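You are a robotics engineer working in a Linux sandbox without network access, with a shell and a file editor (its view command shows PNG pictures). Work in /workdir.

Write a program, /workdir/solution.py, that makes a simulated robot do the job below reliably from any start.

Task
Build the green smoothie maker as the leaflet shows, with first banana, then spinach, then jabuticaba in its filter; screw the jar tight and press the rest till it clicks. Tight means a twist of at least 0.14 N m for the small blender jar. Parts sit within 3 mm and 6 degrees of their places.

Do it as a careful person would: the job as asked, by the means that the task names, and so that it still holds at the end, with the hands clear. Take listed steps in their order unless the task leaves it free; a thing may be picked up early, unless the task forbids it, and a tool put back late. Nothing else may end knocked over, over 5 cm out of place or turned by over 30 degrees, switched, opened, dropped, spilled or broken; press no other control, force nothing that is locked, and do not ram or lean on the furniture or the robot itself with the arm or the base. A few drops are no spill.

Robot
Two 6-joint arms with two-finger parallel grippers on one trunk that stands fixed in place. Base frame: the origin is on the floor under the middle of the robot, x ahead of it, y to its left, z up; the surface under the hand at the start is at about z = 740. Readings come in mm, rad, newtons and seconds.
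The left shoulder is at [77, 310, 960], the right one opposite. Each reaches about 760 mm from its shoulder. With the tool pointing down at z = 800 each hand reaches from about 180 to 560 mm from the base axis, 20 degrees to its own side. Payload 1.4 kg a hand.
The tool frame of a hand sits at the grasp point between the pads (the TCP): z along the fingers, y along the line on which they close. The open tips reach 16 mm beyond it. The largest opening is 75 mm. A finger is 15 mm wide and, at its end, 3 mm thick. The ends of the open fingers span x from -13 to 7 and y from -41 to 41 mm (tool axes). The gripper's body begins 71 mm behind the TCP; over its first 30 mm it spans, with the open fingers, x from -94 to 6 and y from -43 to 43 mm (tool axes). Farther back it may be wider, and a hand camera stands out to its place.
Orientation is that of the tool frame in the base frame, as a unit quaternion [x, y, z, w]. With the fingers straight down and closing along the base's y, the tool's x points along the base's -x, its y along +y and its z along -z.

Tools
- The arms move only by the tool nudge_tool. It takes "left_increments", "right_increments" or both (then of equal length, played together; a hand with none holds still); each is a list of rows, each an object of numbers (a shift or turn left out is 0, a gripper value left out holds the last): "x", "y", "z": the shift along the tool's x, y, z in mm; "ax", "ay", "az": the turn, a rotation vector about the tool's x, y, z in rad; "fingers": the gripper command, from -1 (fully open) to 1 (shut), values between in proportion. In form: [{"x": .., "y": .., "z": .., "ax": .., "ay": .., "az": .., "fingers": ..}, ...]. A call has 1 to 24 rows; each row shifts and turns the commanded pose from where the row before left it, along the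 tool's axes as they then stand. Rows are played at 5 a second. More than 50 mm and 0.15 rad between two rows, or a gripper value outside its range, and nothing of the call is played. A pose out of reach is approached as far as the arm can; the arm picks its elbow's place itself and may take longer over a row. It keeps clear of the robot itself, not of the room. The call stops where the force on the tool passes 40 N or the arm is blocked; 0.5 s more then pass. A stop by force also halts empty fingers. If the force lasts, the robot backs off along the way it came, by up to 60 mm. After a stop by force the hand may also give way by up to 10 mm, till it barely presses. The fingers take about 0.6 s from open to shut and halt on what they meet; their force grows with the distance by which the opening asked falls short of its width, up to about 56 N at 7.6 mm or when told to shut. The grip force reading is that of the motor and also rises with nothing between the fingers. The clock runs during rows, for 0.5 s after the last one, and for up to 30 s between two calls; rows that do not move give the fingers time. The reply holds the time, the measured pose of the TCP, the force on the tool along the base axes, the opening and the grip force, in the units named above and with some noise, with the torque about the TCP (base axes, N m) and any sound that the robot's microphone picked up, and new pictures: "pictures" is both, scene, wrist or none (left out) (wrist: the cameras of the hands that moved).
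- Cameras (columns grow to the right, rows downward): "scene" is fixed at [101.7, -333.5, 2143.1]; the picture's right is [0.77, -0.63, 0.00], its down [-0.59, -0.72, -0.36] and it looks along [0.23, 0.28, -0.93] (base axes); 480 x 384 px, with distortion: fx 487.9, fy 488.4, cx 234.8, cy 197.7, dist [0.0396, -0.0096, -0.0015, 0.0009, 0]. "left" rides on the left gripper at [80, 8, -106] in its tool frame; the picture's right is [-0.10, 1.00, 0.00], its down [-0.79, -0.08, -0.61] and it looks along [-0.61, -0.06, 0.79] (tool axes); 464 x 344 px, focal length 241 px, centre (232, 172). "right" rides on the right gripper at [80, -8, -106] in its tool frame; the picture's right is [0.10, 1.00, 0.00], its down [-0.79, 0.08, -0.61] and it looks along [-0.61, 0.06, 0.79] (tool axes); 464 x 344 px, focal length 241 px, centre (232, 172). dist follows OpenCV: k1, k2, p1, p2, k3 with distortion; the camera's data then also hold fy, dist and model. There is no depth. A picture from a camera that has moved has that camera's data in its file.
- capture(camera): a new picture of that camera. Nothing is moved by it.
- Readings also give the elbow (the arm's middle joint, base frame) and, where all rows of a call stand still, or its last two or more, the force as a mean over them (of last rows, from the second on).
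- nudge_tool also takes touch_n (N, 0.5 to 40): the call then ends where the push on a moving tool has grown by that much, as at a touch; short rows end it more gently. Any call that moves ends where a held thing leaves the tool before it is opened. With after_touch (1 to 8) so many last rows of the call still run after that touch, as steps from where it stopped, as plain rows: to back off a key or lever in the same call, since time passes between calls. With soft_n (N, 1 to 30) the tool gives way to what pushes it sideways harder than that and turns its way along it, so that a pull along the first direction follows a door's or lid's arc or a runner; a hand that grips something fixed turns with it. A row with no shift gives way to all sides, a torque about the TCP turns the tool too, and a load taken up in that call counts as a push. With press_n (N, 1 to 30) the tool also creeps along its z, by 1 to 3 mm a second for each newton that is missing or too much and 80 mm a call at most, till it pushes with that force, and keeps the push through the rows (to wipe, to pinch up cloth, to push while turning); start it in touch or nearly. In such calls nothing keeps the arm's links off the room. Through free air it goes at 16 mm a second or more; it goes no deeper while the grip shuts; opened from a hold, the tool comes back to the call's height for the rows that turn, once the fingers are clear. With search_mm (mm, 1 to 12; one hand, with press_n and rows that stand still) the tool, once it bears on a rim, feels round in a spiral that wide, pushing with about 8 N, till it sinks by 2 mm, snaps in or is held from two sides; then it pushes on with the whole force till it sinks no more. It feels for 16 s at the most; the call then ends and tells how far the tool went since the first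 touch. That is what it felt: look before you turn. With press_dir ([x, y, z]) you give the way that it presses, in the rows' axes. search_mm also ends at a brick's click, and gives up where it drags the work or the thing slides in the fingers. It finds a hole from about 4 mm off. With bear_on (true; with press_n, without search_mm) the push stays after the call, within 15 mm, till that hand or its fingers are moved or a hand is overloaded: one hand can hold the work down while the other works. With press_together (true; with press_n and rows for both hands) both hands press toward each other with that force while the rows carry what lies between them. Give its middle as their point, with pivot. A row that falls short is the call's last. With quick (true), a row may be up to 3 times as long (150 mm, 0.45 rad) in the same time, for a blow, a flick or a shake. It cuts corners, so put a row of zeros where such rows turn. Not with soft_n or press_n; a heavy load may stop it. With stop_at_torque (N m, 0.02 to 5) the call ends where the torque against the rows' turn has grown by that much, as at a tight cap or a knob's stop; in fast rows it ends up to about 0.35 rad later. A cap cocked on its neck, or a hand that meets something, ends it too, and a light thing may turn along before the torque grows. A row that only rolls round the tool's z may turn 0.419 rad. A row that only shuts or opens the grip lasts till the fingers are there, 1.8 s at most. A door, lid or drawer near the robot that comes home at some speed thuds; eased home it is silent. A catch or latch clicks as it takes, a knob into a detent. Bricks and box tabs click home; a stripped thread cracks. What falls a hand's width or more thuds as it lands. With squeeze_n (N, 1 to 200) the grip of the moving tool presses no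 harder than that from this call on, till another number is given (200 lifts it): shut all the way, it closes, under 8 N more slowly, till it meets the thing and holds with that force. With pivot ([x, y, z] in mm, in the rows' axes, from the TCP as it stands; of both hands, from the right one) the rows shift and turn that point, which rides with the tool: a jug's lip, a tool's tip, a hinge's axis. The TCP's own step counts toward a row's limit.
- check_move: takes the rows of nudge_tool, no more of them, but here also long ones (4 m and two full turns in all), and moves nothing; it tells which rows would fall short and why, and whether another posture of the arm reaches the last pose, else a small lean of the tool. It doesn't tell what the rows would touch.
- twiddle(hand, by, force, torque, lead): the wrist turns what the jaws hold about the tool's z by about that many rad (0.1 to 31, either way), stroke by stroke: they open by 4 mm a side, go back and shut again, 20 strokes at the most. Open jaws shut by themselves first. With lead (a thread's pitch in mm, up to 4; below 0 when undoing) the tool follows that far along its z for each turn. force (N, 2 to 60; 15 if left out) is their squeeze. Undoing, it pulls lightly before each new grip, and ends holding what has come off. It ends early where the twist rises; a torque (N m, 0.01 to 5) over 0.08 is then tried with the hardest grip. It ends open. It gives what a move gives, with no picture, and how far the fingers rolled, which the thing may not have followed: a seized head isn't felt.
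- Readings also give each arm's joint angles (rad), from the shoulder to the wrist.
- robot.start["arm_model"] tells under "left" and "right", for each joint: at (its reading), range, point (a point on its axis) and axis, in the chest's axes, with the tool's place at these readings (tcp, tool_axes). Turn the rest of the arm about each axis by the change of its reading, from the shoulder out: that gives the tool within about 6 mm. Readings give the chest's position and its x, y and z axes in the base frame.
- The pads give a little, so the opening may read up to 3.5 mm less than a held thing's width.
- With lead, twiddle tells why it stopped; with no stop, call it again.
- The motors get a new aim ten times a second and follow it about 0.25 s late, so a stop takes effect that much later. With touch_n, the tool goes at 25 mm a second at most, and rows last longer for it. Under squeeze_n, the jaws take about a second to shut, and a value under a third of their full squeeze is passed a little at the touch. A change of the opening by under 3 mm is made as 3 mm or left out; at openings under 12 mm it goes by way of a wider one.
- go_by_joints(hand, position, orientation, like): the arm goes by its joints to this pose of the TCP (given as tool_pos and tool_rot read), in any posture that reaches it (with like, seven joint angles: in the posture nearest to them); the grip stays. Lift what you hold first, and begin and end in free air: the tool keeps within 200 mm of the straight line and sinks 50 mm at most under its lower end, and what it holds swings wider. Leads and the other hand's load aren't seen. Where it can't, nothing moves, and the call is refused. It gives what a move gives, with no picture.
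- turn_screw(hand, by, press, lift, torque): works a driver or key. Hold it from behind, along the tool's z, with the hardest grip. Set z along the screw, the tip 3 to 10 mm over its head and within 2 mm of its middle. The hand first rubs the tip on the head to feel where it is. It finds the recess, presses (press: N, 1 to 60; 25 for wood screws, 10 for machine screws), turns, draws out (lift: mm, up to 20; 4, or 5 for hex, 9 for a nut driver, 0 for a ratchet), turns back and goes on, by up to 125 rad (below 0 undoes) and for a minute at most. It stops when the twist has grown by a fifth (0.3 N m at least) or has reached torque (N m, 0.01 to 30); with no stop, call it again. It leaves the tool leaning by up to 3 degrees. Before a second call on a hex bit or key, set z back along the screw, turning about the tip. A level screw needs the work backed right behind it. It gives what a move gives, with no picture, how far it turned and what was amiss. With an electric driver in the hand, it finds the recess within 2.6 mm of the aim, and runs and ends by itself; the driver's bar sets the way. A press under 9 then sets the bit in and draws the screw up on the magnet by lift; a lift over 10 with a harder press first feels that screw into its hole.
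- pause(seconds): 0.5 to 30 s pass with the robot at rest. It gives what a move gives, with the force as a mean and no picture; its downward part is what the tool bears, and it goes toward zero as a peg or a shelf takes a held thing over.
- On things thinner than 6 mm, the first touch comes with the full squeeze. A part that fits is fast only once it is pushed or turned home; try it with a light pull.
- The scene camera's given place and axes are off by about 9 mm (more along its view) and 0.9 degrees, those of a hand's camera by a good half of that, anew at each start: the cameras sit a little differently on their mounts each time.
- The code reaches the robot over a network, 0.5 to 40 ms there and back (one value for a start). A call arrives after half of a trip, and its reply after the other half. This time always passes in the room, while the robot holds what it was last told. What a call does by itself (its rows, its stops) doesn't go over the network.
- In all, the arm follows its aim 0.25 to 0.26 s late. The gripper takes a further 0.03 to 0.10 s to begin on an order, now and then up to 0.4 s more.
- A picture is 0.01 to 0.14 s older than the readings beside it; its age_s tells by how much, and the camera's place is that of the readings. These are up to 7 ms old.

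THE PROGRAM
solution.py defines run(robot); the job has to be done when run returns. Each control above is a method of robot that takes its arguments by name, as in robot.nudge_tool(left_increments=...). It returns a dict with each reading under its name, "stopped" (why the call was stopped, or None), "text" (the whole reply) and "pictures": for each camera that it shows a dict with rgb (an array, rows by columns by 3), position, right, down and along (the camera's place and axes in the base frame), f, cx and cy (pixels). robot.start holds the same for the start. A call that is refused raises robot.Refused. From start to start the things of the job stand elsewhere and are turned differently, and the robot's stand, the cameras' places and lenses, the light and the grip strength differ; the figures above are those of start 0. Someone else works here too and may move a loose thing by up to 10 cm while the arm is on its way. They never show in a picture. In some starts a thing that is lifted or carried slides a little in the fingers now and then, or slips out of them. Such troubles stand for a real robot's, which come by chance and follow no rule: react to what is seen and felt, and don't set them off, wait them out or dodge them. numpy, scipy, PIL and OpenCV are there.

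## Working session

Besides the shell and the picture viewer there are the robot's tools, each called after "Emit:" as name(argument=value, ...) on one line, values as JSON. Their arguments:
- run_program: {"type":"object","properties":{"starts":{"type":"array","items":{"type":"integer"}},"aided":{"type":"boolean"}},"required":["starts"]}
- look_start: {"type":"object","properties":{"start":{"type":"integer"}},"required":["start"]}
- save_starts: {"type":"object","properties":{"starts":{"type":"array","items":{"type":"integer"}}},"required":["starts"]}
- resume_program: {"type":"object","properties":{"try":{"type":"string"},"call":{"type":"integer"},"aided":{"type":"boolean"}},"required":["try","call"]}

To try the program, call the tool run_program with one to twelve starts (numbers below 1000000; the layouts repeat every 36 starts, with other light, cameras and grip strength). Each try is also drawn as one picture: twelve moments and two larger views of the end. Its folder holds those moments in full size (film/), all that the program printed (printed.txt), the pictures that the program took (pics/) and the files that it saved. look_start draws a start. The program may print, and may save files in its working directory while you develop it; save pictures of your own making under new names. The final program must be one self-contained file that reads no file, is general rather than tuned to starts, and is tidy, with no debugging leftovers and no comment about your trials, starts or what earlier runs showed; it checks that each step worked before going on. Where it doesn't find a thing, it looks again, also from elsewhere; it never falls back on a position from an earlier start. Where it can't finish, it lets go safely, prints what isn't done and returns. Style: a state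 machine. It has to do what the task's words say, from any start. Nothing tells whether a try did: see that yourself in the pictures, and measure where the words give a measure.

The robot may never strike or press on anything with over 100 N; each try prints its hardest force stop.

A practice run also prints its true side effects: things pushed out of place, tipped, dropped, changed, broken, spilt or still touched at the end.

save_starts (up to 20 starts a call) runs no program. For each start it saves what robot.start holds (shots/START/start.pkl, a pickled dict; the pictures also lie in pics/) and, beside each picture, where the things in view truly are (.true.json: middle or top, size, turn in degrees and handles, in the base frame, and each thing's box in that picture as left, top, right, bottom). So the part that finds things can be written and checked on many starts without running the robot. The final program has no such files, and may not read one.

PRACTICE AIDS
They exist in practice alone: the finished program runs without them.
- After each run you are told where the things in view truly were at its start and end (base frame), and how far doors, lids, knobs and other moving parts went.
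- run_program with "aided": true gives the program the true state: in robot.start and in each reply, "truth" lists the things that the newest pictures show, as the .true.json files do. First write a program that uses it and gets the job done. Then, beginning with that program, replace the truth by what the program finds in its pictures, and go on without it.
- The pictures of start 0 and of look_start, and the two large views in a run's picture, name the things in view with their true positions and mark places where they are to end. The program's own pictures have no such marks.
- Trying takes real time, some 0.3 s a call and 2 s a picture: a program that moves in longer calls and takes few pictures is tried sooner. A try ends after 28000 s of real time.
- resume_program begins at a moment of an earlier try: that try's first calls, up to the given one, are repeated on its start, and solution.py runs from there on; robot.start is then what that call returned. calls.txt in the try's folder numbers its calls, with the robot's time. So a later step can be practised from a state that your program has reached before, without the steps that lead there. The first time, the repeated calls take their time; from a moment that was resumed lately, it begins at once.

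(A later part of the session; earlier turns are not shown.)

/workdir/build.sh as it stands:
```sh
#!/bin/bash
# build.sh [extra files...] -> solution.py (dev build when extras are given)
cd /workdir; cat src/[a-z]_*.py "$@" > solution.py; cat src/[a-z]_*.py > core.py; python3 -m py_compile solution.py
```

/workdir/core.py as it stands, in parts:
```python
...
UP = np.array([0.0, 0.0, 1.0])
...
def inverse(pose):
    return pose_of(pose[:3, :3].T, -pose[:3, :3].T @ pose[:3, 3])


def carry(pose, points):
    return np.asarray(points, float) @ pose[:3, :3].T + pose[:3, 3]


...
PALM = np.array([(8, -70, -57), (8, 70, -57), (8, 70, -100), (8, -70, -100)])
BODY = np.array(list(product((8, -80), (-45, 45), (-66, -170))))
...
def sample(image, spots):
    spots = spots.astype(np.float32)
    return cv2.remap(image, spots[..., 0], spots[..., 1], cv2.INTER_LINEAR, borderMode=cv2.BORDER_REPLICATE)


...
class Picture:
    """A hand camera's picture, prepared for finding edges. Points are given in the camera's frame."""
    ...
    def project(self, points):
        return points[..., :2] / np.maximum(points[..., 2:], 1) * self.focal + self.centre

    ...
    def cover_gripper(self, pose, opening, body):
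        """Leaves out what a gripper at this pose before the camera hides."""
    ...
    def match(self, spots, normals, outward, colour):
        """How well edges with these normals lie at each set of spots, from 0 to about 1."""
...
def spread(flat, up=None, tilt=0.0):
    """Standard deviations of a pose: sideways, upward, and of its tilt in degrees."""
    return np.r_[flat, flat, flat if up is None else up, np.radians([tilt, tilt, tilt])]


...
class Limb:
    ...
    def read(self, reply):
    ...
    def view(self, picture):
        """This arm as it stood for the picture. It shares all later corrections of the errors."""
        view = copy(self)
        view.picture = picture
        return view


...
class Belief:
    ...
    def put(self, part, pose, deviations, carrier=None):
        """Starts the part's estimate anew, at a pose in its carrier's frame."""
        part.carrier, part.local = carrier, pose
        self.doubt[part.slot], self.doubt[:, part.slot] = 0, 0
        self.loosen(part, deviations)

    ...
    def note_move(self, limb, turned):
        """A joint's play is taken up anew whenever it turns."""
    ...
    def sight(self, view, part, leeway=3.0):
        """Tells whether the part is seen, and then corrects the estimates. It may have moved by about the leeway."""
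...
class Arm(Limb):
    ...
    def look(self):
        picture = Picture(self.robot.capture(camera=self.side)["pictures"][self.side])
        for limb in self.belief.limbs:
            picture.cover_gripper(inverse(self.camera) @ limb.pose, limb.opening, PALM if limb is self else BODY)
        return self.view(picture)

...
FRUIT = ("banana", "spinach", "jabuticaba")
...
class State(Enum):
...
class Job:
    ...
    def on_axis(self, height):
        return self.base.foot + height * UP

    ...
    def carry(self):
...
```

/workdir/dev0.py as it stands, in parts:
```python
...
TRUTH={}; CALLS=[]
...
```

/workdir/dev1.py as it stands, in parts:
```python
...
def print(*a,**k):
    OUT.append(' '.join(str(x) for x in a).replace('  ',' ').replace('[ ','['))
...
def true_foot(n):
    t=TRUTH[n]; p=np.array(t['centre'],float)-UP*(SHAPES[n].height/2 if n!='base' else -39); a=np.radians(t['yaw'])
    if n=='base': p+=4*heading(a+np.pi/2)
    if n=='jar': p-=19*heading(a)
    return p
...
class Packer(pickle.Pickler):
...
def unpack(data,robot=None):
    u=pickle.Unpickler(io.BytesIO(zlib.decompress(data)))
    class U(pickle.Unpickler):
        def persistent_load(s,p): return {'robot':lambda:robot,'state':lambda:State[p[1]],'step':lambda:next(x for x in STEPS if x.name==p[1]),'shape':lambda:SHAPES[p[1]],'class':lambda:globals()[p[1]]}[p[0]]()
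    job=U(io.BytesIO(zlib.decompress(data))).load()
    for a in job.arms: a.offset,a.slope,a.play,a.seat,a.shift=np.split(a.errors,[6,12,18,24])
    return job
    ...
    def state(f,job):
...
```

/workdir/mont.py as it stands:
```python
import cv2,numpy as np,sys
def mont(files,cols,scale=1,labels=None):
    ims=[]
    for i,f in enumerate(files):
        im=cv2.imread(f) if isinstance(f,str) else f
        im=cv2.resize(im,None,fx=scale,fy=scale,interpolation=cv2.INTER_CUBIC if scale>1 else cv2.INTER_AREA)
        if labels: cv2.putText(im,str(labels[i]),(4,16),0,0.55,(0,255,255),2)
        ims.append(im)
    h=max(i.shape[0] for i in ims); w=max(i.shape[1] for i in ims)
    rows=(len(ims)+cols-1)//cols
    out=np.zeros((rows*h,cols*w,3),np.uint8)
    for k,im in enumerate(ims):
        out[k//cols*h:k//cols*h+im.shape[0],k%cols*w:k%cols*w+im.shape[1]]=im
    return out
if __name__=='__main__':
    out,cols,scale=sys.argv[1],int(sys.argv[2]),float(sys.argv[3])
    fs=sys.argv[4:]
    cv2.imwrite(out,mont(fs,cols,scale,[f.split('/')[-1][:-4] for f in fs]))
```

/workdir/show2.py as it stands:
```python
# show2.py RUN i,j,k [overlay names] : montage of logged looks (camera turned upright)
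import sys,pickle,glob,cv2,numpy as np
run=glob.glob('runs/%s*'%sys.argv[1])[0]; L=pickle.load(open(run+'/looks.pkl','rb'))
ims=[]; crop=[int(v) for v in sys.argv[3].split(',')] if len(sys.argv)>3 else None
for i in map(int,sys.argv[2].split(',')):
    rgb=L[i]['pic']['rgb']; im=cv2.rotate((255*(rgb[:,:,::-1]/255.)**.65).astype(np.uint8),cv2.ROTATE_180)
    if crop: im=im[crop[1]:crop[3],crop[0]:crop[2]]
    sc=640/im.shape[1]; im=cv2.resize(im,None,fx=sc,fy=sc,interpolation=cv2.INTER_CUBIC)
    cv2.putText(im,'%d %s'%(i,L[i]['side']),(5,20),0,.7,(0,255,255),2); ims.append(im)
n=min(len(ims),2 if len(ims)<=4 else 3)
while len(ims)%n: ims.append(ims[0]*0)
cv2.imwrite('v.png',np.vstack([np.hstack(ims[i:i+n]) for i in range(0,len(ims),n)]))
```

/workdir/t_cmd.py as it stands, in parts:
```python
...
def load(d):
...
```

```bash
cd /workdir && cat dev1.py; cat mk.py; cat mock.py; cat rep.sh; cat x_trim.py
```

```text
# ================================================================ development harness
import pickle, base64, zlib, time, io, traceback
np.set_printoptions(precision=1, suppress=True, linewidth=200)
NAMES={'green motor base':'base','jar pad':'pad','impeller plate':'impeller','gasket':'gasket','filter tube':'filter','banana chunk':'banana','frozen spinach ball':'spinach','frozen jabuticaba':'jabuticaba','drive clutch':'clutch','jar collar':'collar','small blender jar':'jar','black jar lid':'lid','filler cap':'cap'}
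GOES=[]; TRUTH={}; CALLS=[]; OUT=[]; LOOKS=[]; MARKS={}; DEV={}
def print(*a,**k):
    OUT.append(' '.join(str(x) for x in a).replace('  ',' ').replace('[ ','['))
def note(s):
    OUT[-1]+=' '+s.replace('  ',' ').replace('[ ','[')
def true_foot(n):
    t=TRUTH[n]; p=np.array(t['centre'],float)-UP*(SHAPES[n].height/2 if n!='base' else -39); a=np.radians(t['yaw'])
    if n=='base': p+=4*heading(a+np.pi/2)
    if n=='jar': p-=19*heading(a)
    return p
class Spy:
    def __init__(s,robot):
        s.r=robot; s.start=robot.start; s.Refused=robot.Refused; s.n=0; s.t=0; s.note(robot.start)
    def note(s,o):
        s.t=o.get('t',s.t)
        for t in o.get('truth') or []:
            if t['name'] in NAMES:
                n=NAMES[t['name']]; old=true_foot(n) if n in TRUTH else None; TRUTH[n]=dict(t,call=s.n); job=DEV.get('job')
                if old is not None and job and not isinstance(job.parts[n].carrier,Limb) and job.parts[n].carrier is None and np.linalg.norm(true_foot(n)-old)>5:
                    print('!! TRUTH moved',n,old,'->',true_foot(n),'tilt',t['tilt'],'yaw',t['yaw'])
    def __getattr__(s,name):
        f=getattr(s.r,name)
        def call(**kw):
            o=f(**kw); s.n+=1; s.note(o); CALLS.append((s.n,name,kw,{k:v for k,v in o.items() if k not in ('pictures','truth','text')}))
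            if name=='capture': s.last=o['pictures'][kw['camera']]
            else:
                extra=[l for l in o['text'].split('\n') if l.strip() and not l.startswith(('left_','right_','t:','chest','left joints','right joints','stops so far','taken'))]
                opts={k:v for k,v in kw.items() if 'increments' not in k}
                if o['stopped'] or opts or extra:
                    side='left' if 'left_increments' in kw else 'right'
                    print('   #%d t%.0f'%(s.n,o['t']),side[0],opts or '','f',np.array(o[side+'_ft_force']),'w',o[side+'_grip_width'],'gf',o[side+'_gripper_force'],'|',' '.join(extra)[:300])
            return o
        return call
class Packer(pickle.Pickler):
    def persistent_id(s,o):
        if isinstance(o,Spy): return ('robot',)
        if isinstance(o,State): return ('state',o.name)
        if isinstance(o,Step): return ('step',o.name)
        if isinstance(o,Shape): return ('shape',next(n for n,v in SHAPES.items() if v is o))
        if isinstance(o,type) and globals().get(o.__name__) is o and o.__name__ in ('Job','Arm','Belief','Part','Chain'): return ('class',o.__name__)
    def reducer_override(s,o):
        if type(o).__name__ in ('Job','Arm','Belief','Part','Chain'): return (object.__new__,(type(o),),{k:v for k,v in o.__dict__.items() if k!='picture'})
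        return NotImplemented
def pack(job):
    f=io.BytesIO(); Packer(f).dump(job); return zlib.compress(f.getvalue())
def unpack(data,robot=None):
    u=pickle.Unpickler(io.BytesIO(zlib.decompress(data)))
    class U(pickle.Unpickler):
        def persistent_load(s,p): return {'robot':lambda:robot,'state':lambda:State[p[1]],'step':lambda:next(x for x in STEPS if x.name==p[1]),'shape':lambda:SHAPES[p[1]],'class':lambda:globals()[p[1]]}[p[0]]()
    job=U(io.BytesIO(zlib.decompress(data))).load()
    for a in job.arms: a.offset,a.slope,a.play,a.seat,a.shift=np.split(a.errors,[6,12,18,24])
    return job
def wrap(cls,name):
    def deco(g):
        f=getattr(cls,name); setattr(cls,name,lambda *a,**k: g(f,*a,**k))
    return deco
def tell(job,n):
    p=job.parts[n]; t=TRUTH.get(n)
    if not p.found: return
    rel=p.carrier is not None and np.linalg.norm((p.foot-job.base.foot)[:2])<40
    s='   %s est %s tilt %.1f'%(n,p.foot-job.base.foot*rel,tilt_of(p.pose))
    if t and 'base' in TRUTH:
        tf=true_foot(n)-true_foot('base')*rel; s+=' | err %s true tilt %d yaw %d%s'%(p.foot-job.base.foot*rel-tf,t['tilt'],t['yaw'],'' if t['call']>=job.robot.n-1 else ' (old)')
    print(s)
def instrument():
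    @wrap(Arm,'look')
    def _(f,arm):
        v=f(arm); r=arm.robot; print('  look%d #%d %s:'%(len(LOOKS),r.n,arm.side[0]))
        LOOKS.append(dict(call=r.n,side=arm.side,pic=r.last,job=pack(DEV['job']),truth=dict(TRUTH))); return v
    @wrap(Arm,'go')
    def _(f,arm,*goals,**k):
        rec=dict(side=arm.side,state=DEV['job'].state.name,step=DEV['job'].todo[0].name if DEV['job'].todo else '',call=arm.robot.n,q0=arm.angles,m0=arm.motors,lag0=arm.lag,p0=arm.pose,goal=goals[-1],qg=arm.angles_for(goals[-1])[0],effort=arm.effort,pace=k.get('pace',35))
        f(arm,*goals,**k); rec.update(q1=arm.angles,m1=arm.motors,lag1=arm.lag,p1=arm.pose,call1=arm.robot.n); GOES.append(rec)
    @wrap(Belief,'fit')
    def _(f,B,view,part,**k):
        s=f(B,view,part,**k); DEV.setdefault('fits',[]).append(s); return s
    @wrap(Belief,'sight')
    def _(f,B,view,part,leeway=3.):
        DEV['fits']=[]; before=inverse(view.camera)@part.pose if part.found else None; ok=f(B,view,part,leeway); F=DEV['fits']
        if F:
            d=np.linalg.norm((inverse(view.camera)@part.pose)[:3,3]-before[:3,3])
            note('%s%s %.2f%s%s'%('' if ok else '-',part.name[:4],F[0].share,'/%.2f'%F[1].share if len(F)>1 and F[1].share>F[0].share+.05 else '','(%.0f)'%d if d>1.5 else ''))
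        return ok
    @wrap(Belief,'search')
    def _(f,B,views,part,h):
        ok=f(B,views,part,h)
        if ok or len(views)>1 or part.found:
            e=part.foot-true_foot(part.name) if ok and part.name in TRUTH else None
            print('   search',part.name,len(views),ok,'%.2f'%getattr(B,'rating',0),*(('err',e,'WRONG' if np.linalg.norm(e[:2])>35 else '') if e is not None else ()))
        return ok
    @wrap(Job,'watch')
    def _(f,job,**k):
        ok=f(job,**k); tell(job,job.step.name); return ok
    @wrap(Job,'plan_grip')
    def _(f,job):
        f(job); print('   grip swing %.2f pitch %d aside %.0f'%(job.yaw-job.worker.toward(job.part.foot,job.aside),job.pitch,job.aside)); tell(job,job.step.name)
    @wrap(Job,'find_handle')
    def _(f,job,views):
        h=job.handle; f(job,views); print('   handle',None if h is None else round(np.degrees(wrapped(h))),'->',round(np.degrees(job.handle)),'true',TRUTH.get('jar',{}).get('yaw'),'base',TRUTH.get('base',{}).get('yaw'))
    @wrap(Arm,'twist_about')
    def _(f,arm,p):
        t=f(arm,p); note('tw%.2f'%t); return t
    @wrap(Job,'stroke')
    def _(f,job,angle,till_tight=False):
        t=f(job,angle,till_tight); j,c=TRUTH.get('jar'),TRUTH.get('collar')
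        print('   stroke %.0f pitch %d screwed %.0f handle %.0f'%(np.degrees(angle),job.pitch,np.degrees(job.screwed),np.degrees(wrapped(job.handle))),t,*(('before: jar',j['yaw'],'tilt',j['tilt'],j['foot_top_z'][0]-832,'coll',c['yaw'],c['foot_top_z'][0]-832) if j and c else ())); return t
    def state(f,job):
        r=job.robot; name='%s %s'%(job.state.name,job.todo[0].name if job.todo else '')
        print('== %s #%d t%.0f try%d'%(name,r.n,r.t,job.tries)); MARKS[r.n,name]=dict(call=r.n,job=pack(job),truth=dict(TRUTH))
        if name.strip()==globals().get('STOP_AT') or r.t>globals().get('STOP_T',1e9): return State.END
        s=f(job)
        if job.state is State.SURVEY:
            print('   '+' '.join('%s %s'%(n[:4],(p.foot-true_foot(n)).round().astype(int) if p.found and n in TRUTH else p.foot.round() if p.found else 'MISSING') for n,p in job.parts.items()))
        if job.state is State.GRASP and s is State.CARRY: print('   in hand',job.part.local[:3,3],'axis',job.part.local[:3,2]*57.3); tell(job,job.step.name)
        return s
    for st in State:
        if st is not State.END: wrap(Job,st.name.lower())(state)
def run(robot):
    r=Spy(robot); t0=time.perf_counter(); instrument()
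    if 'SAVED' in globals():
        m=pickle.loads(base64.b64decode(SAVED)); TRUTH.update({**m['truth'],**TRUTH}); r.n=m['call']; job=unpack(m['job'],r)
        for a in job.arms: a.read(r.start)
    else: job=Job(r)
    DEV['job']=job
    try:
        if 'experiment' in globals(): experiment(job)
        else: job.run()
    except Exception: print(traceback.format_exc())
    finally:
        print('END t%.0f calls %d looks %d real %.0f cpu %.0f'%(r.t,r.n,len(LOOKS),time.perf_counter()-t0,time.process_time()))
        if 'base' in TRUTH:
            for n,t in TRUTH.items(): print('  final',n,true_foot(n)-true_foot('base')*(n!='base'),'tilt',t['tilt'],'yaw',t['yaw'],'@',t['call'])
        if not globals().get('DRY'):
            pickle.dump(GOES,open('goes.pkl','wb')); pickle.dump(LOOKS,open('looks.pkl','wb')); pickle.dump(CALLS,open('calls.pkl','wb')); pickle.dump(MARKS,open('marks.pkl','wb')); open('log.txt','w').write('\n'.join(OUT)+'\n')
# mk.py RUNGLOB CALL [exp.py...] : build solution.py that resumes from the (last) mark at that call
import sys,pickle,glob,base64,subprocess
run=glob.glob('runs/%s*'%sys.argv[1])[0]; M=pickle.load(open(run+'/marks.pkl','rb')); k=[k for k in M if k[0]==int(sys.argv[2])][-1]
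open('saved.py','w').write('SAVED=%r\n'%base64.b64encode(pickle.dumps(M[k])))
subprocess.run(['./build.sh','dev1.py','saved.py']+sys.argv[3:]); print(run,k)
# mock.py start... [-v] : dry-runs the state machine on an ideal robot with ideal sight
import sys,pickle,json,numpy as np,os,time
from scipy.spatial.transform import Rotation
def trial(n,verbose,move=None):
    G={'__name__':'builtins'}; exec(compile(''.join(open(f).read() for f in ['/workdir/core.py','/workdir/dev1.py']),'sol','exec'),G); G['DRY']=True
    class Mock:
        Refused=type('Refused',(Exception,),{})
        def __init__(s):
            s.start=st=pickle.load(open('/workdir/shots/%d/start.pkl'%n,'rb')); s.t=0; s.near=(999,''); s.gap={}
            st['truth']=json.load(open('/workdir/shots/%d/pics/000_scene.true.json'%n))['things']
            for t in st['truth']:
                if move and t['name']=='green motor base': t['centre'][0]+=move[0]; t['centre'][1]+=move[1]
            s.ch={k:G['Chain'](st['arm_model'][k],np.array(st['chest position'])) for k in G['SIDES']}; s.q={k:c.home.copy() for k,c in s.ch.items()}; s.w={k:75. for k in s.q}
            s.aim={k:s.ch[k].forward(s.q[k])[0] for k in s.q}
        def reply(s):
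            o={'t':s.t,'stopped':None,'text':'','pictures':s.start['pictures']}; job=G['DEV']['job']
            for a in job.arms:
                k=a.side; q=s.q[k]-a.lead(s.q[k],s.eff.get(k,np.zeros(3)))
                T=s.ch[k].forward(q)[0]; o.update({k+'_tool_pos':T[:3,3].round(1),k+'_tool_rot':Rotation.from_matrix(T[:3,:3]).as_quat(),k+'_joint angles':np.insert(q,2,0),k+'_grip_width':s.w[k],k+'_gripper_force':0,k+'_ft_force':[0,0,0],k+'_wrist_torque':[0,0,.5*(job.screwed>5.5)]})
            return o
        eff={}
        def nudge_tool(s,**kw):
            job=G['DEV']['job']; fr=sys._getframe(3); fn=fr.f_code.co_name
            for a in job.arms:
                k=a.side
                for r in kw.get(k+'_increments',[]):
                    d=np.array([r.get(a,0) for a in('x','y','z','ax','ay','az')]); assert np.linalg.norm(d[:3])<=50 and np.linalg.norm(d[3:])<=.15,d
                    s.aim[k]=s.aim[k]@G['displaced'](np.eye(4),d); s.q[k],miss=s.ch[k].solve(s.aim[k],s.q[k],0); s.t+=.2
                    if 'fingers' in r: s.w[k]=max((1-r['fingers'])*37.5,job.step.width if 'squeeze_n' in kw else 0)
                    key='%s %s'%(job.state.name,job.todo[0].name if job.todo else '')
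                    if fn=='go' and fr.f_back.f_code.co_name=='travel' and job.base.found and not a.effort.any():
                        c=a.clearance(s.aim[k]); s.gap[key]=min(s.gap.get(key,999),c)
                    dd=np.linalg.norm(s.aim['left'][:3,3]-s.aim['right'][:3,3])
                    if fn=='go' and dd<s.near[0]: s.near=(dd,key)
                if fn=='push' and k+'_increments' in kw: s.eff={**s.eff,k:fr.f_locals['force']}
            s.t+=.5; o=s.reply()
            if fn=='press': o['heard']='snap'
            return o
        def capture(s,camera):
            o=s.reply(); o['pictures']={camera:dict(s.start['pictures'][camera],rgb=np.full((344,464,3),120,np.uint8))}; return o
    G['Arm'].STICTION=np.zeros(6); G['Limb'].BACKLASH=np.zeros(6)
    G['fit_mount']=lambda p,m,o:m
    G['Belief'].fit=lambda B,v,p,**k:G['Sighting'](np.zeros(6),np.zeros((6,6)),B.shown_share(v,p))
    G['Belief'].sight=lambda B,v,p,leeway=3:p.found and B.shown_share(v,p)>.2 and B.fit(v,p).share>0
    def search(B,views,p,h):
        if not views: return False
        old=p.local; B.put(p,G['pose_of'](position=G['true_foot'](p.name)*(1,1,0)+G['UP']*p.shape.rests_at),G['spread'](1))
        if max(B.shown_share(v,p) for v in views)>.6: return True
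        p.local=old; return False
    G['Belief'].search=search
    def rate(B,v,p,rods):
        job=G['DEV']['job']; a=np.radians(G['TRUTH']['base']['yaw']-90) if p.name=='base' else np.radians(G['TRUTH']['jar']['yaw']+30*(p.carrier is not None))-job.screwed
        return np.cos(G['BEARINGS']-a)*9
    G['Belief'].rate_bearings=rate
    r=Mock(); t0=time.time(); G['run'](r); O=G['OUT']
    if verbose: print('\n'.join(l[:170] for l in O if not l.startswith('  final')))
    else:
        print(n,G['true_foot']('base')[:2].round(),' '.join(l.split()[4]+('/'+l.split()[2] if abs(float(l.split()[2]))>.01 else '') for l in O if l.startswith('   grip')),'|',[l for l in O if l.startswith('END')][0][4:-15],'arms %.0f %s'%r.near,{k:round(v) for k,v in r.gap.items() if v<4})
        for l in O:
            if not l.startswith((' ','==','END','The smoothie')): print('      ',l[:1500])
if __name__=='__main__':
    mv=[tuple(map(float,a[1:].split(','))) for a in sys.argv if a.startswith('m') and ',' in a]
    for a in sys.argv[1:]:
        if a.isdigit(): trial(int(a),'-v' in sys.argv,mv[0] if mv else None)
#!/bin/bash
# rep.sh RUN : troubles of each start
for d in runs/$1_*; do echo "### $d $(grep '^END' $d/log.txt)"; grep -n -v "^ \|^==\|^END" $d/log.txt | cut -c1-${2:-190} | head -${3:-14}; done
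def experiment(job):
    rng=np.random.default_rng(int(job.arms[0].reading[0,3]*10)); REC=[]
    B=np.array([5,9,-9,8,6,5])*1e-3
    def trim(arm,goal,hi,lo,n):
        aim=arm.angles_for(goal)[0]
        aims=[arm.aim]+[aim+B*a*(-1)**k for k,a in enumerate(np.linspace(hi,lo,n))]+[aim]
        poses=[arm.chain.forward(a)[0] for a in aims]
        arm.nudge([dict(zip(("x","y","z","ax","ay","az"),change_between(np.eye(4),inverse(a)@b).tolist())) for a,b in zip(poses,poses[1:])]+[{}])
        arm.lag=np.zeros(6)
    def err(arm,goal):
        return turn(-arm.toward(goal[:3,3])*UP)@(arm.pose[:3,3]-goal[:3,3])
    for arm in job.arms:
        home=arm.pose; sg=1 if arm.side=='left' else -1
        for i in range(18):
            p=np.array([rng.uniform(515,580),rng.uniform(-20,60)*sg,rng.uniform(900,1040)])
            var=((2,.6,8),(2.4,.4,14),(1.6,.6,5))[i%3]
            def at(dz): return arm.leaned(fingertips_at(p+dz*UP,arm.toward(p),25),p+dz*UP,0.75)
            def down(dz): return shifted(at(0),dz*UP)
            arm.STICTION=np.array([3,8,5,5,6,4])*1e-3
            arm.go(at(30),pace=25); arm.go(at(0),pace=6); E=[err(arm,at(0))]; L=[]
            goal=at(0)
            for k in range(3):
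                trim(arm,goal,*var); E.append(err(arm,goal))
            start=arm.pose; q0=arm.angles; goal=shifted(start,-rng.uniform(8,25)*UP); qg=arm.angles_for(goal)[0]
            arm.go(goal,pace=2); E.append(err(arm,goal))
            REC.append(dict(var=var,E=np.array(E),dq=qg-q0,eq=arm.angles-qg,side=arm.side))
        arm.go(home)
    pickle.dump(REC,open('fric.pkl','wb'))
```

```bash
cd /workdir && for s in 0 1 2 3 4 5 6 7; do echo "## $s"; awk '/^==/{st=$2" "$3} /heard/{match($0,/heard.*/); print st": "substr($0,RSTART,40)}' runs/040_start$s/log.txt | tr '\n' ';' | cut -c1-900; echo; done; python3 - <<'E'
import pickle,glob,collections
c=collections.Counter()
for f in glob.glob('/workdir/runs/04*/calls.pkl'):
    for n,name,kw,o in pickle.load(open(f,'rb')):
        if 'heard' in o: c[repr(o['heard'])]+=1
print(c)
E
python3 show2.py 040_start5 200,217,230,253
```

```text
## 0
INSERT clutch: heard: snap;TAMP collar: heard: snap;

## 1
INSERT clutch: heard: snap;RELEASE pad: heard: pop;TAMP collar: heard: snap;SCREW jar: heard: pop;RELEASE banana: heard: thud;INSERT lid: heard: snap;INSERT cap: heard: snap;

## 2
INSERT clutch: heard: snap;TAMP collar: heard: snap;SCREW jar: heard: pop tw0.03;RELEASE banana: heard: thud;INSERT lid: heard: snap;INSERT cap: heard: snap;

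## 3
INSERT clutch: heard: snap;RELEASE pad: heard: pop;TAMP collar: heard: snap;FACE jar: heard: pop tw0.39;RELEASE banana: heard: thud;

## 4
INSERT clutch: heard: snap;TAMP collar: heard: snap;

## 5
INSERT clutch: heard: snap;TAMP collar: heard: snap;SCREW jar: heard: pop tw0.03;RELEASE banana: heard: thud;INSERT lid: heard: snap;INSERT cap: heard: snap;

## 6
INSERT clutch: heard: snap;TAMP collar: heard: snap;

## 7
INSERT clutch: heard: snap;RELEASE pad: heard: pop;TAMP collar: heard: snap;

Counter({"'snap'": 22, "'pop'": 7, "'thud'": 4})
```

View /workdir/v.png

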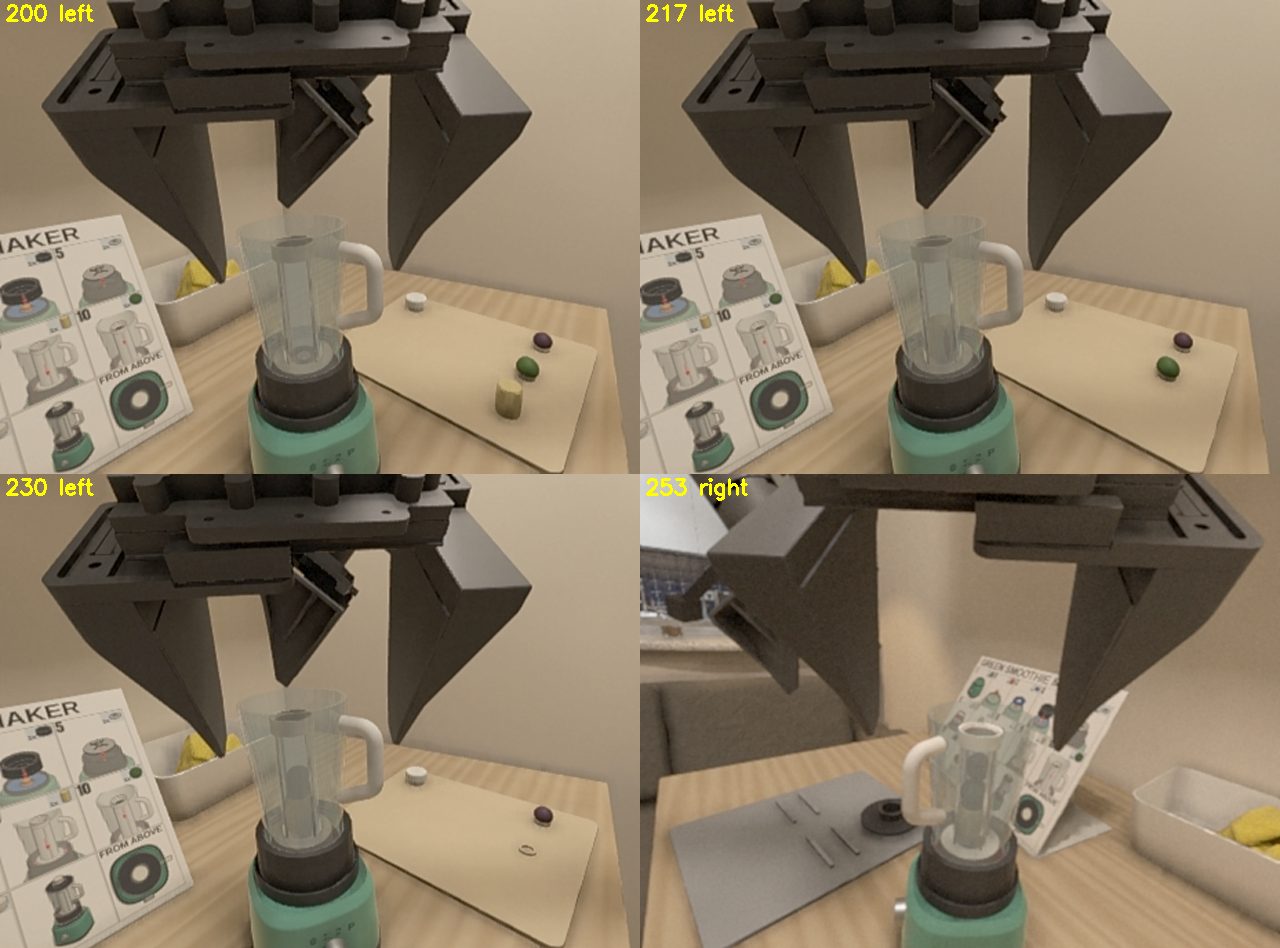

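```bash
cd /workdir && cat show3.py devlib.py | head -60; grep -n "RELEASE banana" -B12 -A60 runs/040_start5/log.txt | cut -c1-170 | head -120
```

```text
# show3.py RUN i,j,k names [crop] : looks with the belief (before and after sighting) drawn on them
import sys,pickle,glob,cv2,numpy as np
exec(open('core.py').read()+open('dev1.py').read())
run=glob.glob('runs/%s*'%sys.argv[1])[0]; L=pickle.load(open(run+'/looks.pkl','rb')); ims=[]
crop=[int(v) for v in sys.argv[4].split(',')] if len(sys.argv)>4 else (0,0,464,344)
def view_of(job,l):
    arm=next(a for a in job.arms if a.side==l['side']); p=Picture(l['pic'])
    for limb in job.arms: p.cover_gripper(inverse(arm.camera)@limb.pose,limb.opening,PALM if limb is arm else BODY)
    return arm.view(p)
for i in map(int,sys.argv[2].split(',')):
    l=L[i]; job=unpack(l['job']); v=view_of(job,l); sc=640/(crop[2]-crop[0])
    im=cv2.rotate((255*(l['pic']['rgb'][:,:,::-1]/255.)**.65).astype(np.uint8),cv2.ROTATE_180)[crop[1]:crop[3],crop[0]:crop[2]]
    im=cv2.resize(im,None,fx=sc,fy=sc,interpolation=cv2.INTER_CUBIC)
    for n in [n for n in sys.argv[3].split(',') if n]:
        part=job.parts[n]
        for col in ((0,0,255),(0,255,0)):
            pts=visible_edges(part.shape,inverse(v.camera)@part.pose,job.belief.neighbours(v,part))[0]; u=v.picture.project(pts); u=u[v.picture.shows(u)]
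            for q in (np.array([463,343])-u-crop[:2]+.5)*sc-.5: cv2.circle(im,tuple(q.round().astype(int)),1,col,-1) if col[1] else cv2.circle(im,tuple(q.round().astype(int)),0,col,-1)
            if col[2]: job.belief.sight(v,part,0)
    cv2.putText(im,'%d %s'%(i,l['side']),(5,20),0,.7,(0,255,255),2); ims.append(im)
n=min(len(ims),2)
while len(ims)%n: ims.append(ims[0]*0)
cv2.imwrite('v.png',np.vstack([np.hstack(ims[i:i+n]) for i in range(0,len(ims),n)]))
from core import *
import pickle,glob
from mont import mont
np.set_printoptions(precision=2,suppress=True,linewidth=180)
NAMES={'green motor base':'base','jar pad':'pad','impeller plate':'impeller','gasket':'gasket','filter tube':'filter','banana chunk':'banana','frozen spinach ball':'spinach','frozen jabuticaba':'jabuticaba','drive clutch':'clutch','jar collar':'collar','small blender jar':'jar','black jar lid':'lid','filler cap':'cap'}
def true_places(things):
    out={}
    for t in things:
        if t['name'] in NAMES:
            n=NAMES[t['name']]; p=np.array([*t['centre'][:2],t['foot_top_z'][0]],float); a=np.radians(t['yaw'])
            if n=='base': p+=4*heading(a+np.pi/2)
            if n=='jar': p-=19*heading(a)
            out[n]=p
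    return out
def overlay(rgb,spots,sc=2,cols=None):
    im=cv2.resize((255*(rgb[:,:,::-1]/255.)**.65).astype(np.uint8),None,fx=sc,fy=sc,interpolation=cv2.INTER_CUBIC)
    for i,u in enumerate(spots): cv2.circle(im,tuple(np.round((np.clip(u,-99,999)+.5)*sc-.5).astype(int)),1,(0,255,0) if cols is None else cols[i],-1)
    return cv2.rotate(im,cv2.ROTATE_180)
421- look209 #647 l: base 0.65 coll 0.67 jar 0.46 filt 0.45 bana 0.77/0.83(2)
422- look210 #648 r: jar 0.24 -filt 0.00 bana 0.79
423-  banana est [1.3 -1. 178. ] tilt 0.2 | err [3.7 -1.1 -2. ] true tilt 1 yaw -86
424- look211 #650 l: base 0.66 coll 0.66 jar 0.44 filt 0.45 bana 0.53/0.77(5)
425- look212 #651 r: jar 0.26 -filt 0.00 bana 0.22/0.70(4)
426-  banana est [-0.8 -1. 166.7] tilt 0.2 | err [2.5 -2.2 -2.3] true tilt 1 yaw -86
427- look213 #653 l: base 0.64 coll 0.67 jar 0.42 filt 0.45 bana 0.64/0.80(2)
428- look214 #654 r: -jar 0.22 -filt 0.00 bana 0.75(2)
429-  banana est [-0.5  0.3 171.2] tilt 1.1 | err [3.8 -1.9 -0.8] true tilt 1 yaw -85
430- look215 #657 l: base 0.64 coll 0.69 jar 0.42 filt 0.43 bana 0.57
431- look216 #658 r: jar 0.27 -filt 0.00 bana 0.76
432-  banana est [-1.3  2.2 151.7] tilt 0.8 | err [3. -0.9 -2.3] true tilt 1 yaw -85
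433:== RELEASE banana #658 t1052 try0
434-  #659 t1054 r f [0.5 0.1 -0.2] w 41.8 gf 0.0 | heard: thud
435-== CHECK banana #661 t1056 try0
436-== ADVANCE banana #661 t1056 try0
437-== LOCATE spinach #661 t1056 try0
438- look217 #662 l: base 0.64 coll 0.72
439- look218 #665 r: jabu 0.68(2) spin 0.62 base 0.72 cap 0.60
440-== GRASP spinach #665 t1063 try0
441-  grip swing 0.00 pitch 24 aside 0
442-  spinach est [339.3 -268.8 750.9] tilt 0.0 | err [-2.7 5.2 1.3] true tilt 0 yaw -98
443- look219 #668 r: spin 0.62
444- look220 #670 r: spin 0.65
445- look221 #673 r: spin 0.67
446-  #674 t1076 r {'squeeze_n': 3.5} f [-0.2 -0.6 -0.4] w 27.6 gf 6.5 | 
447- look222 #677 r: spin 0.90
448-  in hand [6.3 0. 23.5] axis [-22.9 -0. -52.5]
449-  spinach est [339.6 -268.7 788.2] tilt 0.6 | err [-1.4 5.3 1.7] true tilt 0 yaw -98
450-== CARRY spinach #677 t1079 try0
451- look223 #678 l: base 0.62 coll 0.70
452- look224 #682 l: base 0.63 coll 0.72 jar 0.50 filt 0.36 spin 0.46(2)
453- look225 #683 r: jar 0.30(2) -filt 0.00 spin 0.83
454-  spinach est [2.6  3.4 206.7] tilt 20.6 | err [7. 2.2 0.2] true tilt 19 yaw -71
455-== INSERT spinach #684 t1093 try0
456- look226 #685 l: base 0.61 coll 0.72 jar 0.43 filt 0.44
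457- look227 #686 r: -jar 0.19 -filt 0.00 spin 0.82
458-  spinach est [4.6  2. 171.5] tilt 16.9 | err [6.  1.8 -0.1] true tilt 15 yaw -71
459- look228 #688 l: base 0.59 coll 0.70 jar 0.39 -filt 0.00
460- look229 #689 r: jar 0.29(2) -filt 0.00 spin 0.52
461-  spinach est [8.2  2.4 159.7] tilt 16.4 | err [5.5 0.3 -0.8] true tilt 15 yaw -71
462-== RELEASE spinach #689 t1098 try0
463-== CHECK spinach #692 t1103 try0
464-== ADVANCE spinach #692 t1103 try0
465-== LOCATE jabuticaba #692 t1103 try0
466- look230 #693 l: base 0.59 coll 0.71
467- look231 #697 r: jabu 0.57/0.64 cap 0.63
468-== GRASP jabuticaba #697 t1110 try0
469-  grip swing 0.00 pitch 24 aside 0
470-  jabuticaba est [328.6 -352.8 750.5] tilt 0.0 | err [-1.4 5.2 0.9] true tilt 0 yaw -98
471- look232 #700 r: jabu 0.65
472- look233 #702 r: jabu 0.61
473- look234 #706 r: jabu 0.57
474-  #707 t1125 r {'squeeze_n': 3.5} f [-0.4 -0.7 -0.7] w 25.4 gf 6.6 | 
475- look235 #710 r: jabu 0.76
476-  in hand [8.1 -0.1 25.1] axis [-22.7 -0.1 -52.6]
477-  jabuticaba est [330.5 -353.2 785.3] tilt 1.0 | err [-0.5 4.8 0.7] true tilt 0 yaw -98
478-== CARRY jabuticaba #710 t1128 try0
479- look236 #711 l: base 0.59 coll 0.71
480- look237 #715 l: base 0.58 coll 0.72 jar 0.46 filt 0.34 jabu 0.76(2)
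481- look238 #716 r: -jar 0.23 -filt 0.00 jabu 0.72
482-  jabuticaba est [1.6  1.8 207.9] tilt 21.4 | err [8. 0.7 0.3] true tilt 20 yaw -54
483-== INSERT jabuticaba #717 t1143 try0
484- look239 #718 l: base 0.59 coll 0.73 jar 0.42 filt 0.36 jabu 0.79
485- look240 #719 r: jar 0.31 -filt 0.00 jabu 0.74
486-  jabuticaba est [3.9  3.1 174.6] tilt 17.2 | err [7.3 0.9 -1. ] true tilt 15 yaw -54
487- look241 #721 l: base 0.59 coll 0.74 jar 0.44 filt 0.37 jabu 0.59/0.64
488- look242 #722 r: jar 0.26 -filt 0.00 jabu 0.70
489-  jabuticaba est [4.3  3.7 170.5] tilt 17.3 | err [6.7 0.5 -1.1] true tilt 15 yaw -54
490- look243 #724 l: base 0.58 coll 0.73 jar 0.44 filt 0.37 jabu 0.63
491- look244 #725 r: jar 0.25 -filt 0.00 jabu 0.69
492-  jabuticaba est [3.7  2.6 170.7] tilt 17.3 | err [7.1 0.4 -0.9] true tilt 15 yaw -54
493- look245 #727 l: base 0.58 coll 0.74 jar 0.42 filt 0.37 jabu 0.38/0.54
```

```bash
cd /workdir && cat > errs.sh <<'E'
#!/bin/bash
# errs.sh RUN : estimate errors at the last watches of INSERT
for p in ${2:-clutch pad collar impeller gasket jar filter banana spinach jabuticaba lid cap}; do echo -n "$p: "; for d in runs/$1_*; do awk -v p=$p '/^== /{on=($2=="INSERT" && $3==p)} on && $1==p && $2=="est"{match($0,/err \[[^]]*\]/); if(!n++) printf "%s ", substr($0,RSTART+4,RLENGTH-4)}' $d/log.txt; done; echo; done
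E
chmod +x errs.sh; ./errs.sh 040
cat > t_fruit.py <<'E'
import sys,pickle,glob,cv2,numpy as np
exec(open('core.py').read()+open('dev1.py').read())
np.set_printoptions(precision=3)
for run in sorted(glob.glob('runs/%s_*'%sys.argv[1])):
    L=pickle.load(open(run+'/looks.pkl','rb')); rows=[]
    for i,l in enumerate(L):
        if l['side']!='left': continue
        job=unpack(l['job'])
        if job.todo and job.todo[0].name in FRUIT+('lid',) and job.base.found:
            arm=job.arms[0]; p=Picture(l['pic']); cam=inverse(arm.camera); vals=[]
            for z in (68,98,126):
                pts=carry(cam,job.on_axis(z)+np.array(list(product((-4,0,4),repeat=3))))
                vals.append(sample(p.logs,p.project(pts)[None])[0].mean(0))
            print(run[-6:],i,job.todo[0].name[:4],job.state.name[:4],*vals)
E
python3 t_fruit.py 040 | awk '$1=="start5"||$1=="start1"' | head -60
```

```text
clutch: [0.4 0.1 0.1] [1.1 0.2 -0.3] [-0.1 0.3 -0. ] [1.3 -0. -0.4] [0.4 -0.2 -0.7] [0.7 0.6 -0.3] [0.1 -0.9 -0.3] [0.5 -0.5 -0.1] 
pad: [0.7 -1.1 -0.6] [0.4 -0.2 0.5] [-0.1 -0.6 -0.2] [0.7 -0.9 -0.6] [0.2 -0.4 0.5] [-0.4 0.1 0.1] [0.3 -0.1 0.1] [-0.4 -0.5 0.1] 
collar: [0.1 -0.2 -0.1] [0. -0.3 -0.8] [0.3 0.1 0.4] [0.5 -0.5 0.7] [0.8 -0.3 -0.2] [-0.6 0.6 0.4] [0.  0.2 -0.4] [1. -0.1 -0.6] 
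impeller: [0.5 -0.4 -1.2] [0.1 0.3 -0.5] [1.1 0.7 1.2] [0.6 0.8 0.4] [0.8 0.2 0.8] 
gasket: [1.  0.8 -0. ] [0.6 0.1 -0.8] [0.4 0. -0.7] [0.2 0.5 -0.2] [1.6 0.2 -0.6] 
jar: [2.5 0.4 -1.9] [2.8 -0.8 -1.3] [2.4 -4.3 -2.3] [-0.5 2.9 2.3] 
filter: [-1.2 -1.5 3.6] [1.8 -0.6 -1.5] [0.3 0.9 0.5] [0.5 1.3 -0.4] 
banana: [3. -1.8 -0.6] [2.5 -0.8 0.9] [2.3 0.4 0.7] [3.7 -1.1 -2. ] 
spinach: [7.5 1.4 0.4] [6.7 2.6 0.3] [6.  1.8 -0.1] 
jabuticaba: [7.3 0.9 -0.9] [8.  1.2 -1. ] [7.3 0.9 -1. ] 
lid: [3.4 1.4 -0.9] [2.8 1.9 -1.1] [2.2 0.3 0.5] 
cap: [3.3 -0.7 0.2] [2.3 1.5 0.1] [4. -0. -0.7] 
```

```bash
cd /workdir && cat > replay.py <<'E'
# replay.py RUN [variant code] : re-runs the estimator over the logged looks
import sys,pickle,glob,cv2,re,numpy as np
src=open('core.py').read()
for a in sys.argv[2:]:
    if '=>' in a:
        x,y=a.split('=>'); assert x in src,x; src=src.replace(x,y)
exec(src+open('dev1.py').read())
import builtins; print=builtins.print
SKIP=[a[1:] for a in sys.argv[2:] if a.startswith('-')]
for run in sorted(glob.glob('runs/%s*'%sys.argv[1])):
    L=pickle.load(open(run+'/looks.pkl','rb')); lines={}
    for l in open(run+'/log.txt'):
        m=re.match(r' look(\d+) #\d+ .:(.*)',l)
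        if m: lines[int(m[1])]=re.findall(r'[a-z]{3,4}',m[2])
    i0=next(i for i,l in enumerate(L) if unpack(l['job']).state is State.LOCATE)
    job=unpack(L[i0]['job']); B=job.belief; out={}; prev=unpack(L[i0]['job'])
    for i in range(i0,len(L)):
        l=L[i]; J=unpack(l['job']); TRUTH.update(l['truth'])
        if not J.todo: break
        for a,b in zip(job.arms,J.arms):
            before=a.angles
            for k in ('reading','motors','angles','opening'): setattr(a,k,getattr(b,k))
            B.note_move(a,a.angles-before)
        for n,p in job.parts.items():
            q=J.parts[n]; c=q.carrier
            if not q.found: continue
            c=None if c is None else job.base if c is J.base else job.arms[J.arms.index(c)]
            if c is job.base and (p.carrier is not c or np.linalg.norm(q.local[:3,3]-prev.parts[n].local[:3,3])>.01 and np.abs(q.local[:2,3]).max()<1e-9):
                B.put(p,q.local.copy(),np.sqrt(np.diag(J.belief.doubt)[q.slot]),c)
            elif c is not p.carrier: B.put(p,q.local.copy(),np.r_[1,2,1,np.radians([2,3,2])] if c else spread(10,2,.3),c)
            elif c is None and (not p.found or np.linalg.norm(q.foot-prev.parts[n].foot)>15): B.put(p,q.local.copy(),spread(8,2,.3))
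        prev=J
        arm=next(a for a in job.arms if a.side==l['side']); pic=Picture(l['pic'])
        for limb in job.arms: pic.cover_gripper(inverse(arm.camera)@limb.pose,limb.opening,PALM if limb is arm else BODY)
        v=arm.view(pic)
        for s in lines.get(i,[]):
            p=next(p for n,p in job.parts.items() if n[:4]==s)
            if p.carrier is job.base and p.name in SKIP: continue
            B.sight(v,p,0 if p.carrier is job.base else 3)
        n=J.todo[0].name
        if J.state is State.INSERT and l['side']==J.worker.side and n not in out:
            p=job.parts[n]; out[n]=carry(p.pose,p.shape.height/2*UP)-job.base.foot-(true_foot(n)+p.shape.height/2*UP-true_foot('base'))
    print(run[-6:],' '.join('%s%s'%(n[:4],str(e.round(1)).replace('  ',' ').replace('[ ','[')) for n,e in out.items() if n not in('clutch','pad','impeller')),flush=True)
E
./build.sh dev1.py; (time python3 replay.py 040_start5) 2>&1 | tail -5 & python3 replay.py 040_start5 -jar; wait
```

```text
start5 coll[-0.5 0.4 0.4] gask[0.2 0.5 -0.2] jar[6.9 2.8 1.9] filt[0.2 1.7 -0.1] bana[3.6 -1.1 -1.7] spin[3.4 -1.6 -1.4] jabu[4.2 -1.6 -1.5] lid[2.3 0.9 0. ] cap[3.9 0.1 -0.7]
start5 coll[-0.5 0.4 0.4] gask[0.2 0.5 -0.2] jar[6.9 2.8 1.9] filt[1.  0.9 -0.7] bana[2.8 0.2 -1.1] spin[1.5 -1.1 -0.6] jabu[4.1 -1.2 -1.7] lid[2.3 0.2 0.3] cap[4.1 -0. -0.7]

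real	1m34.710s
user	1m23.388s
sys	0m1.080s
```

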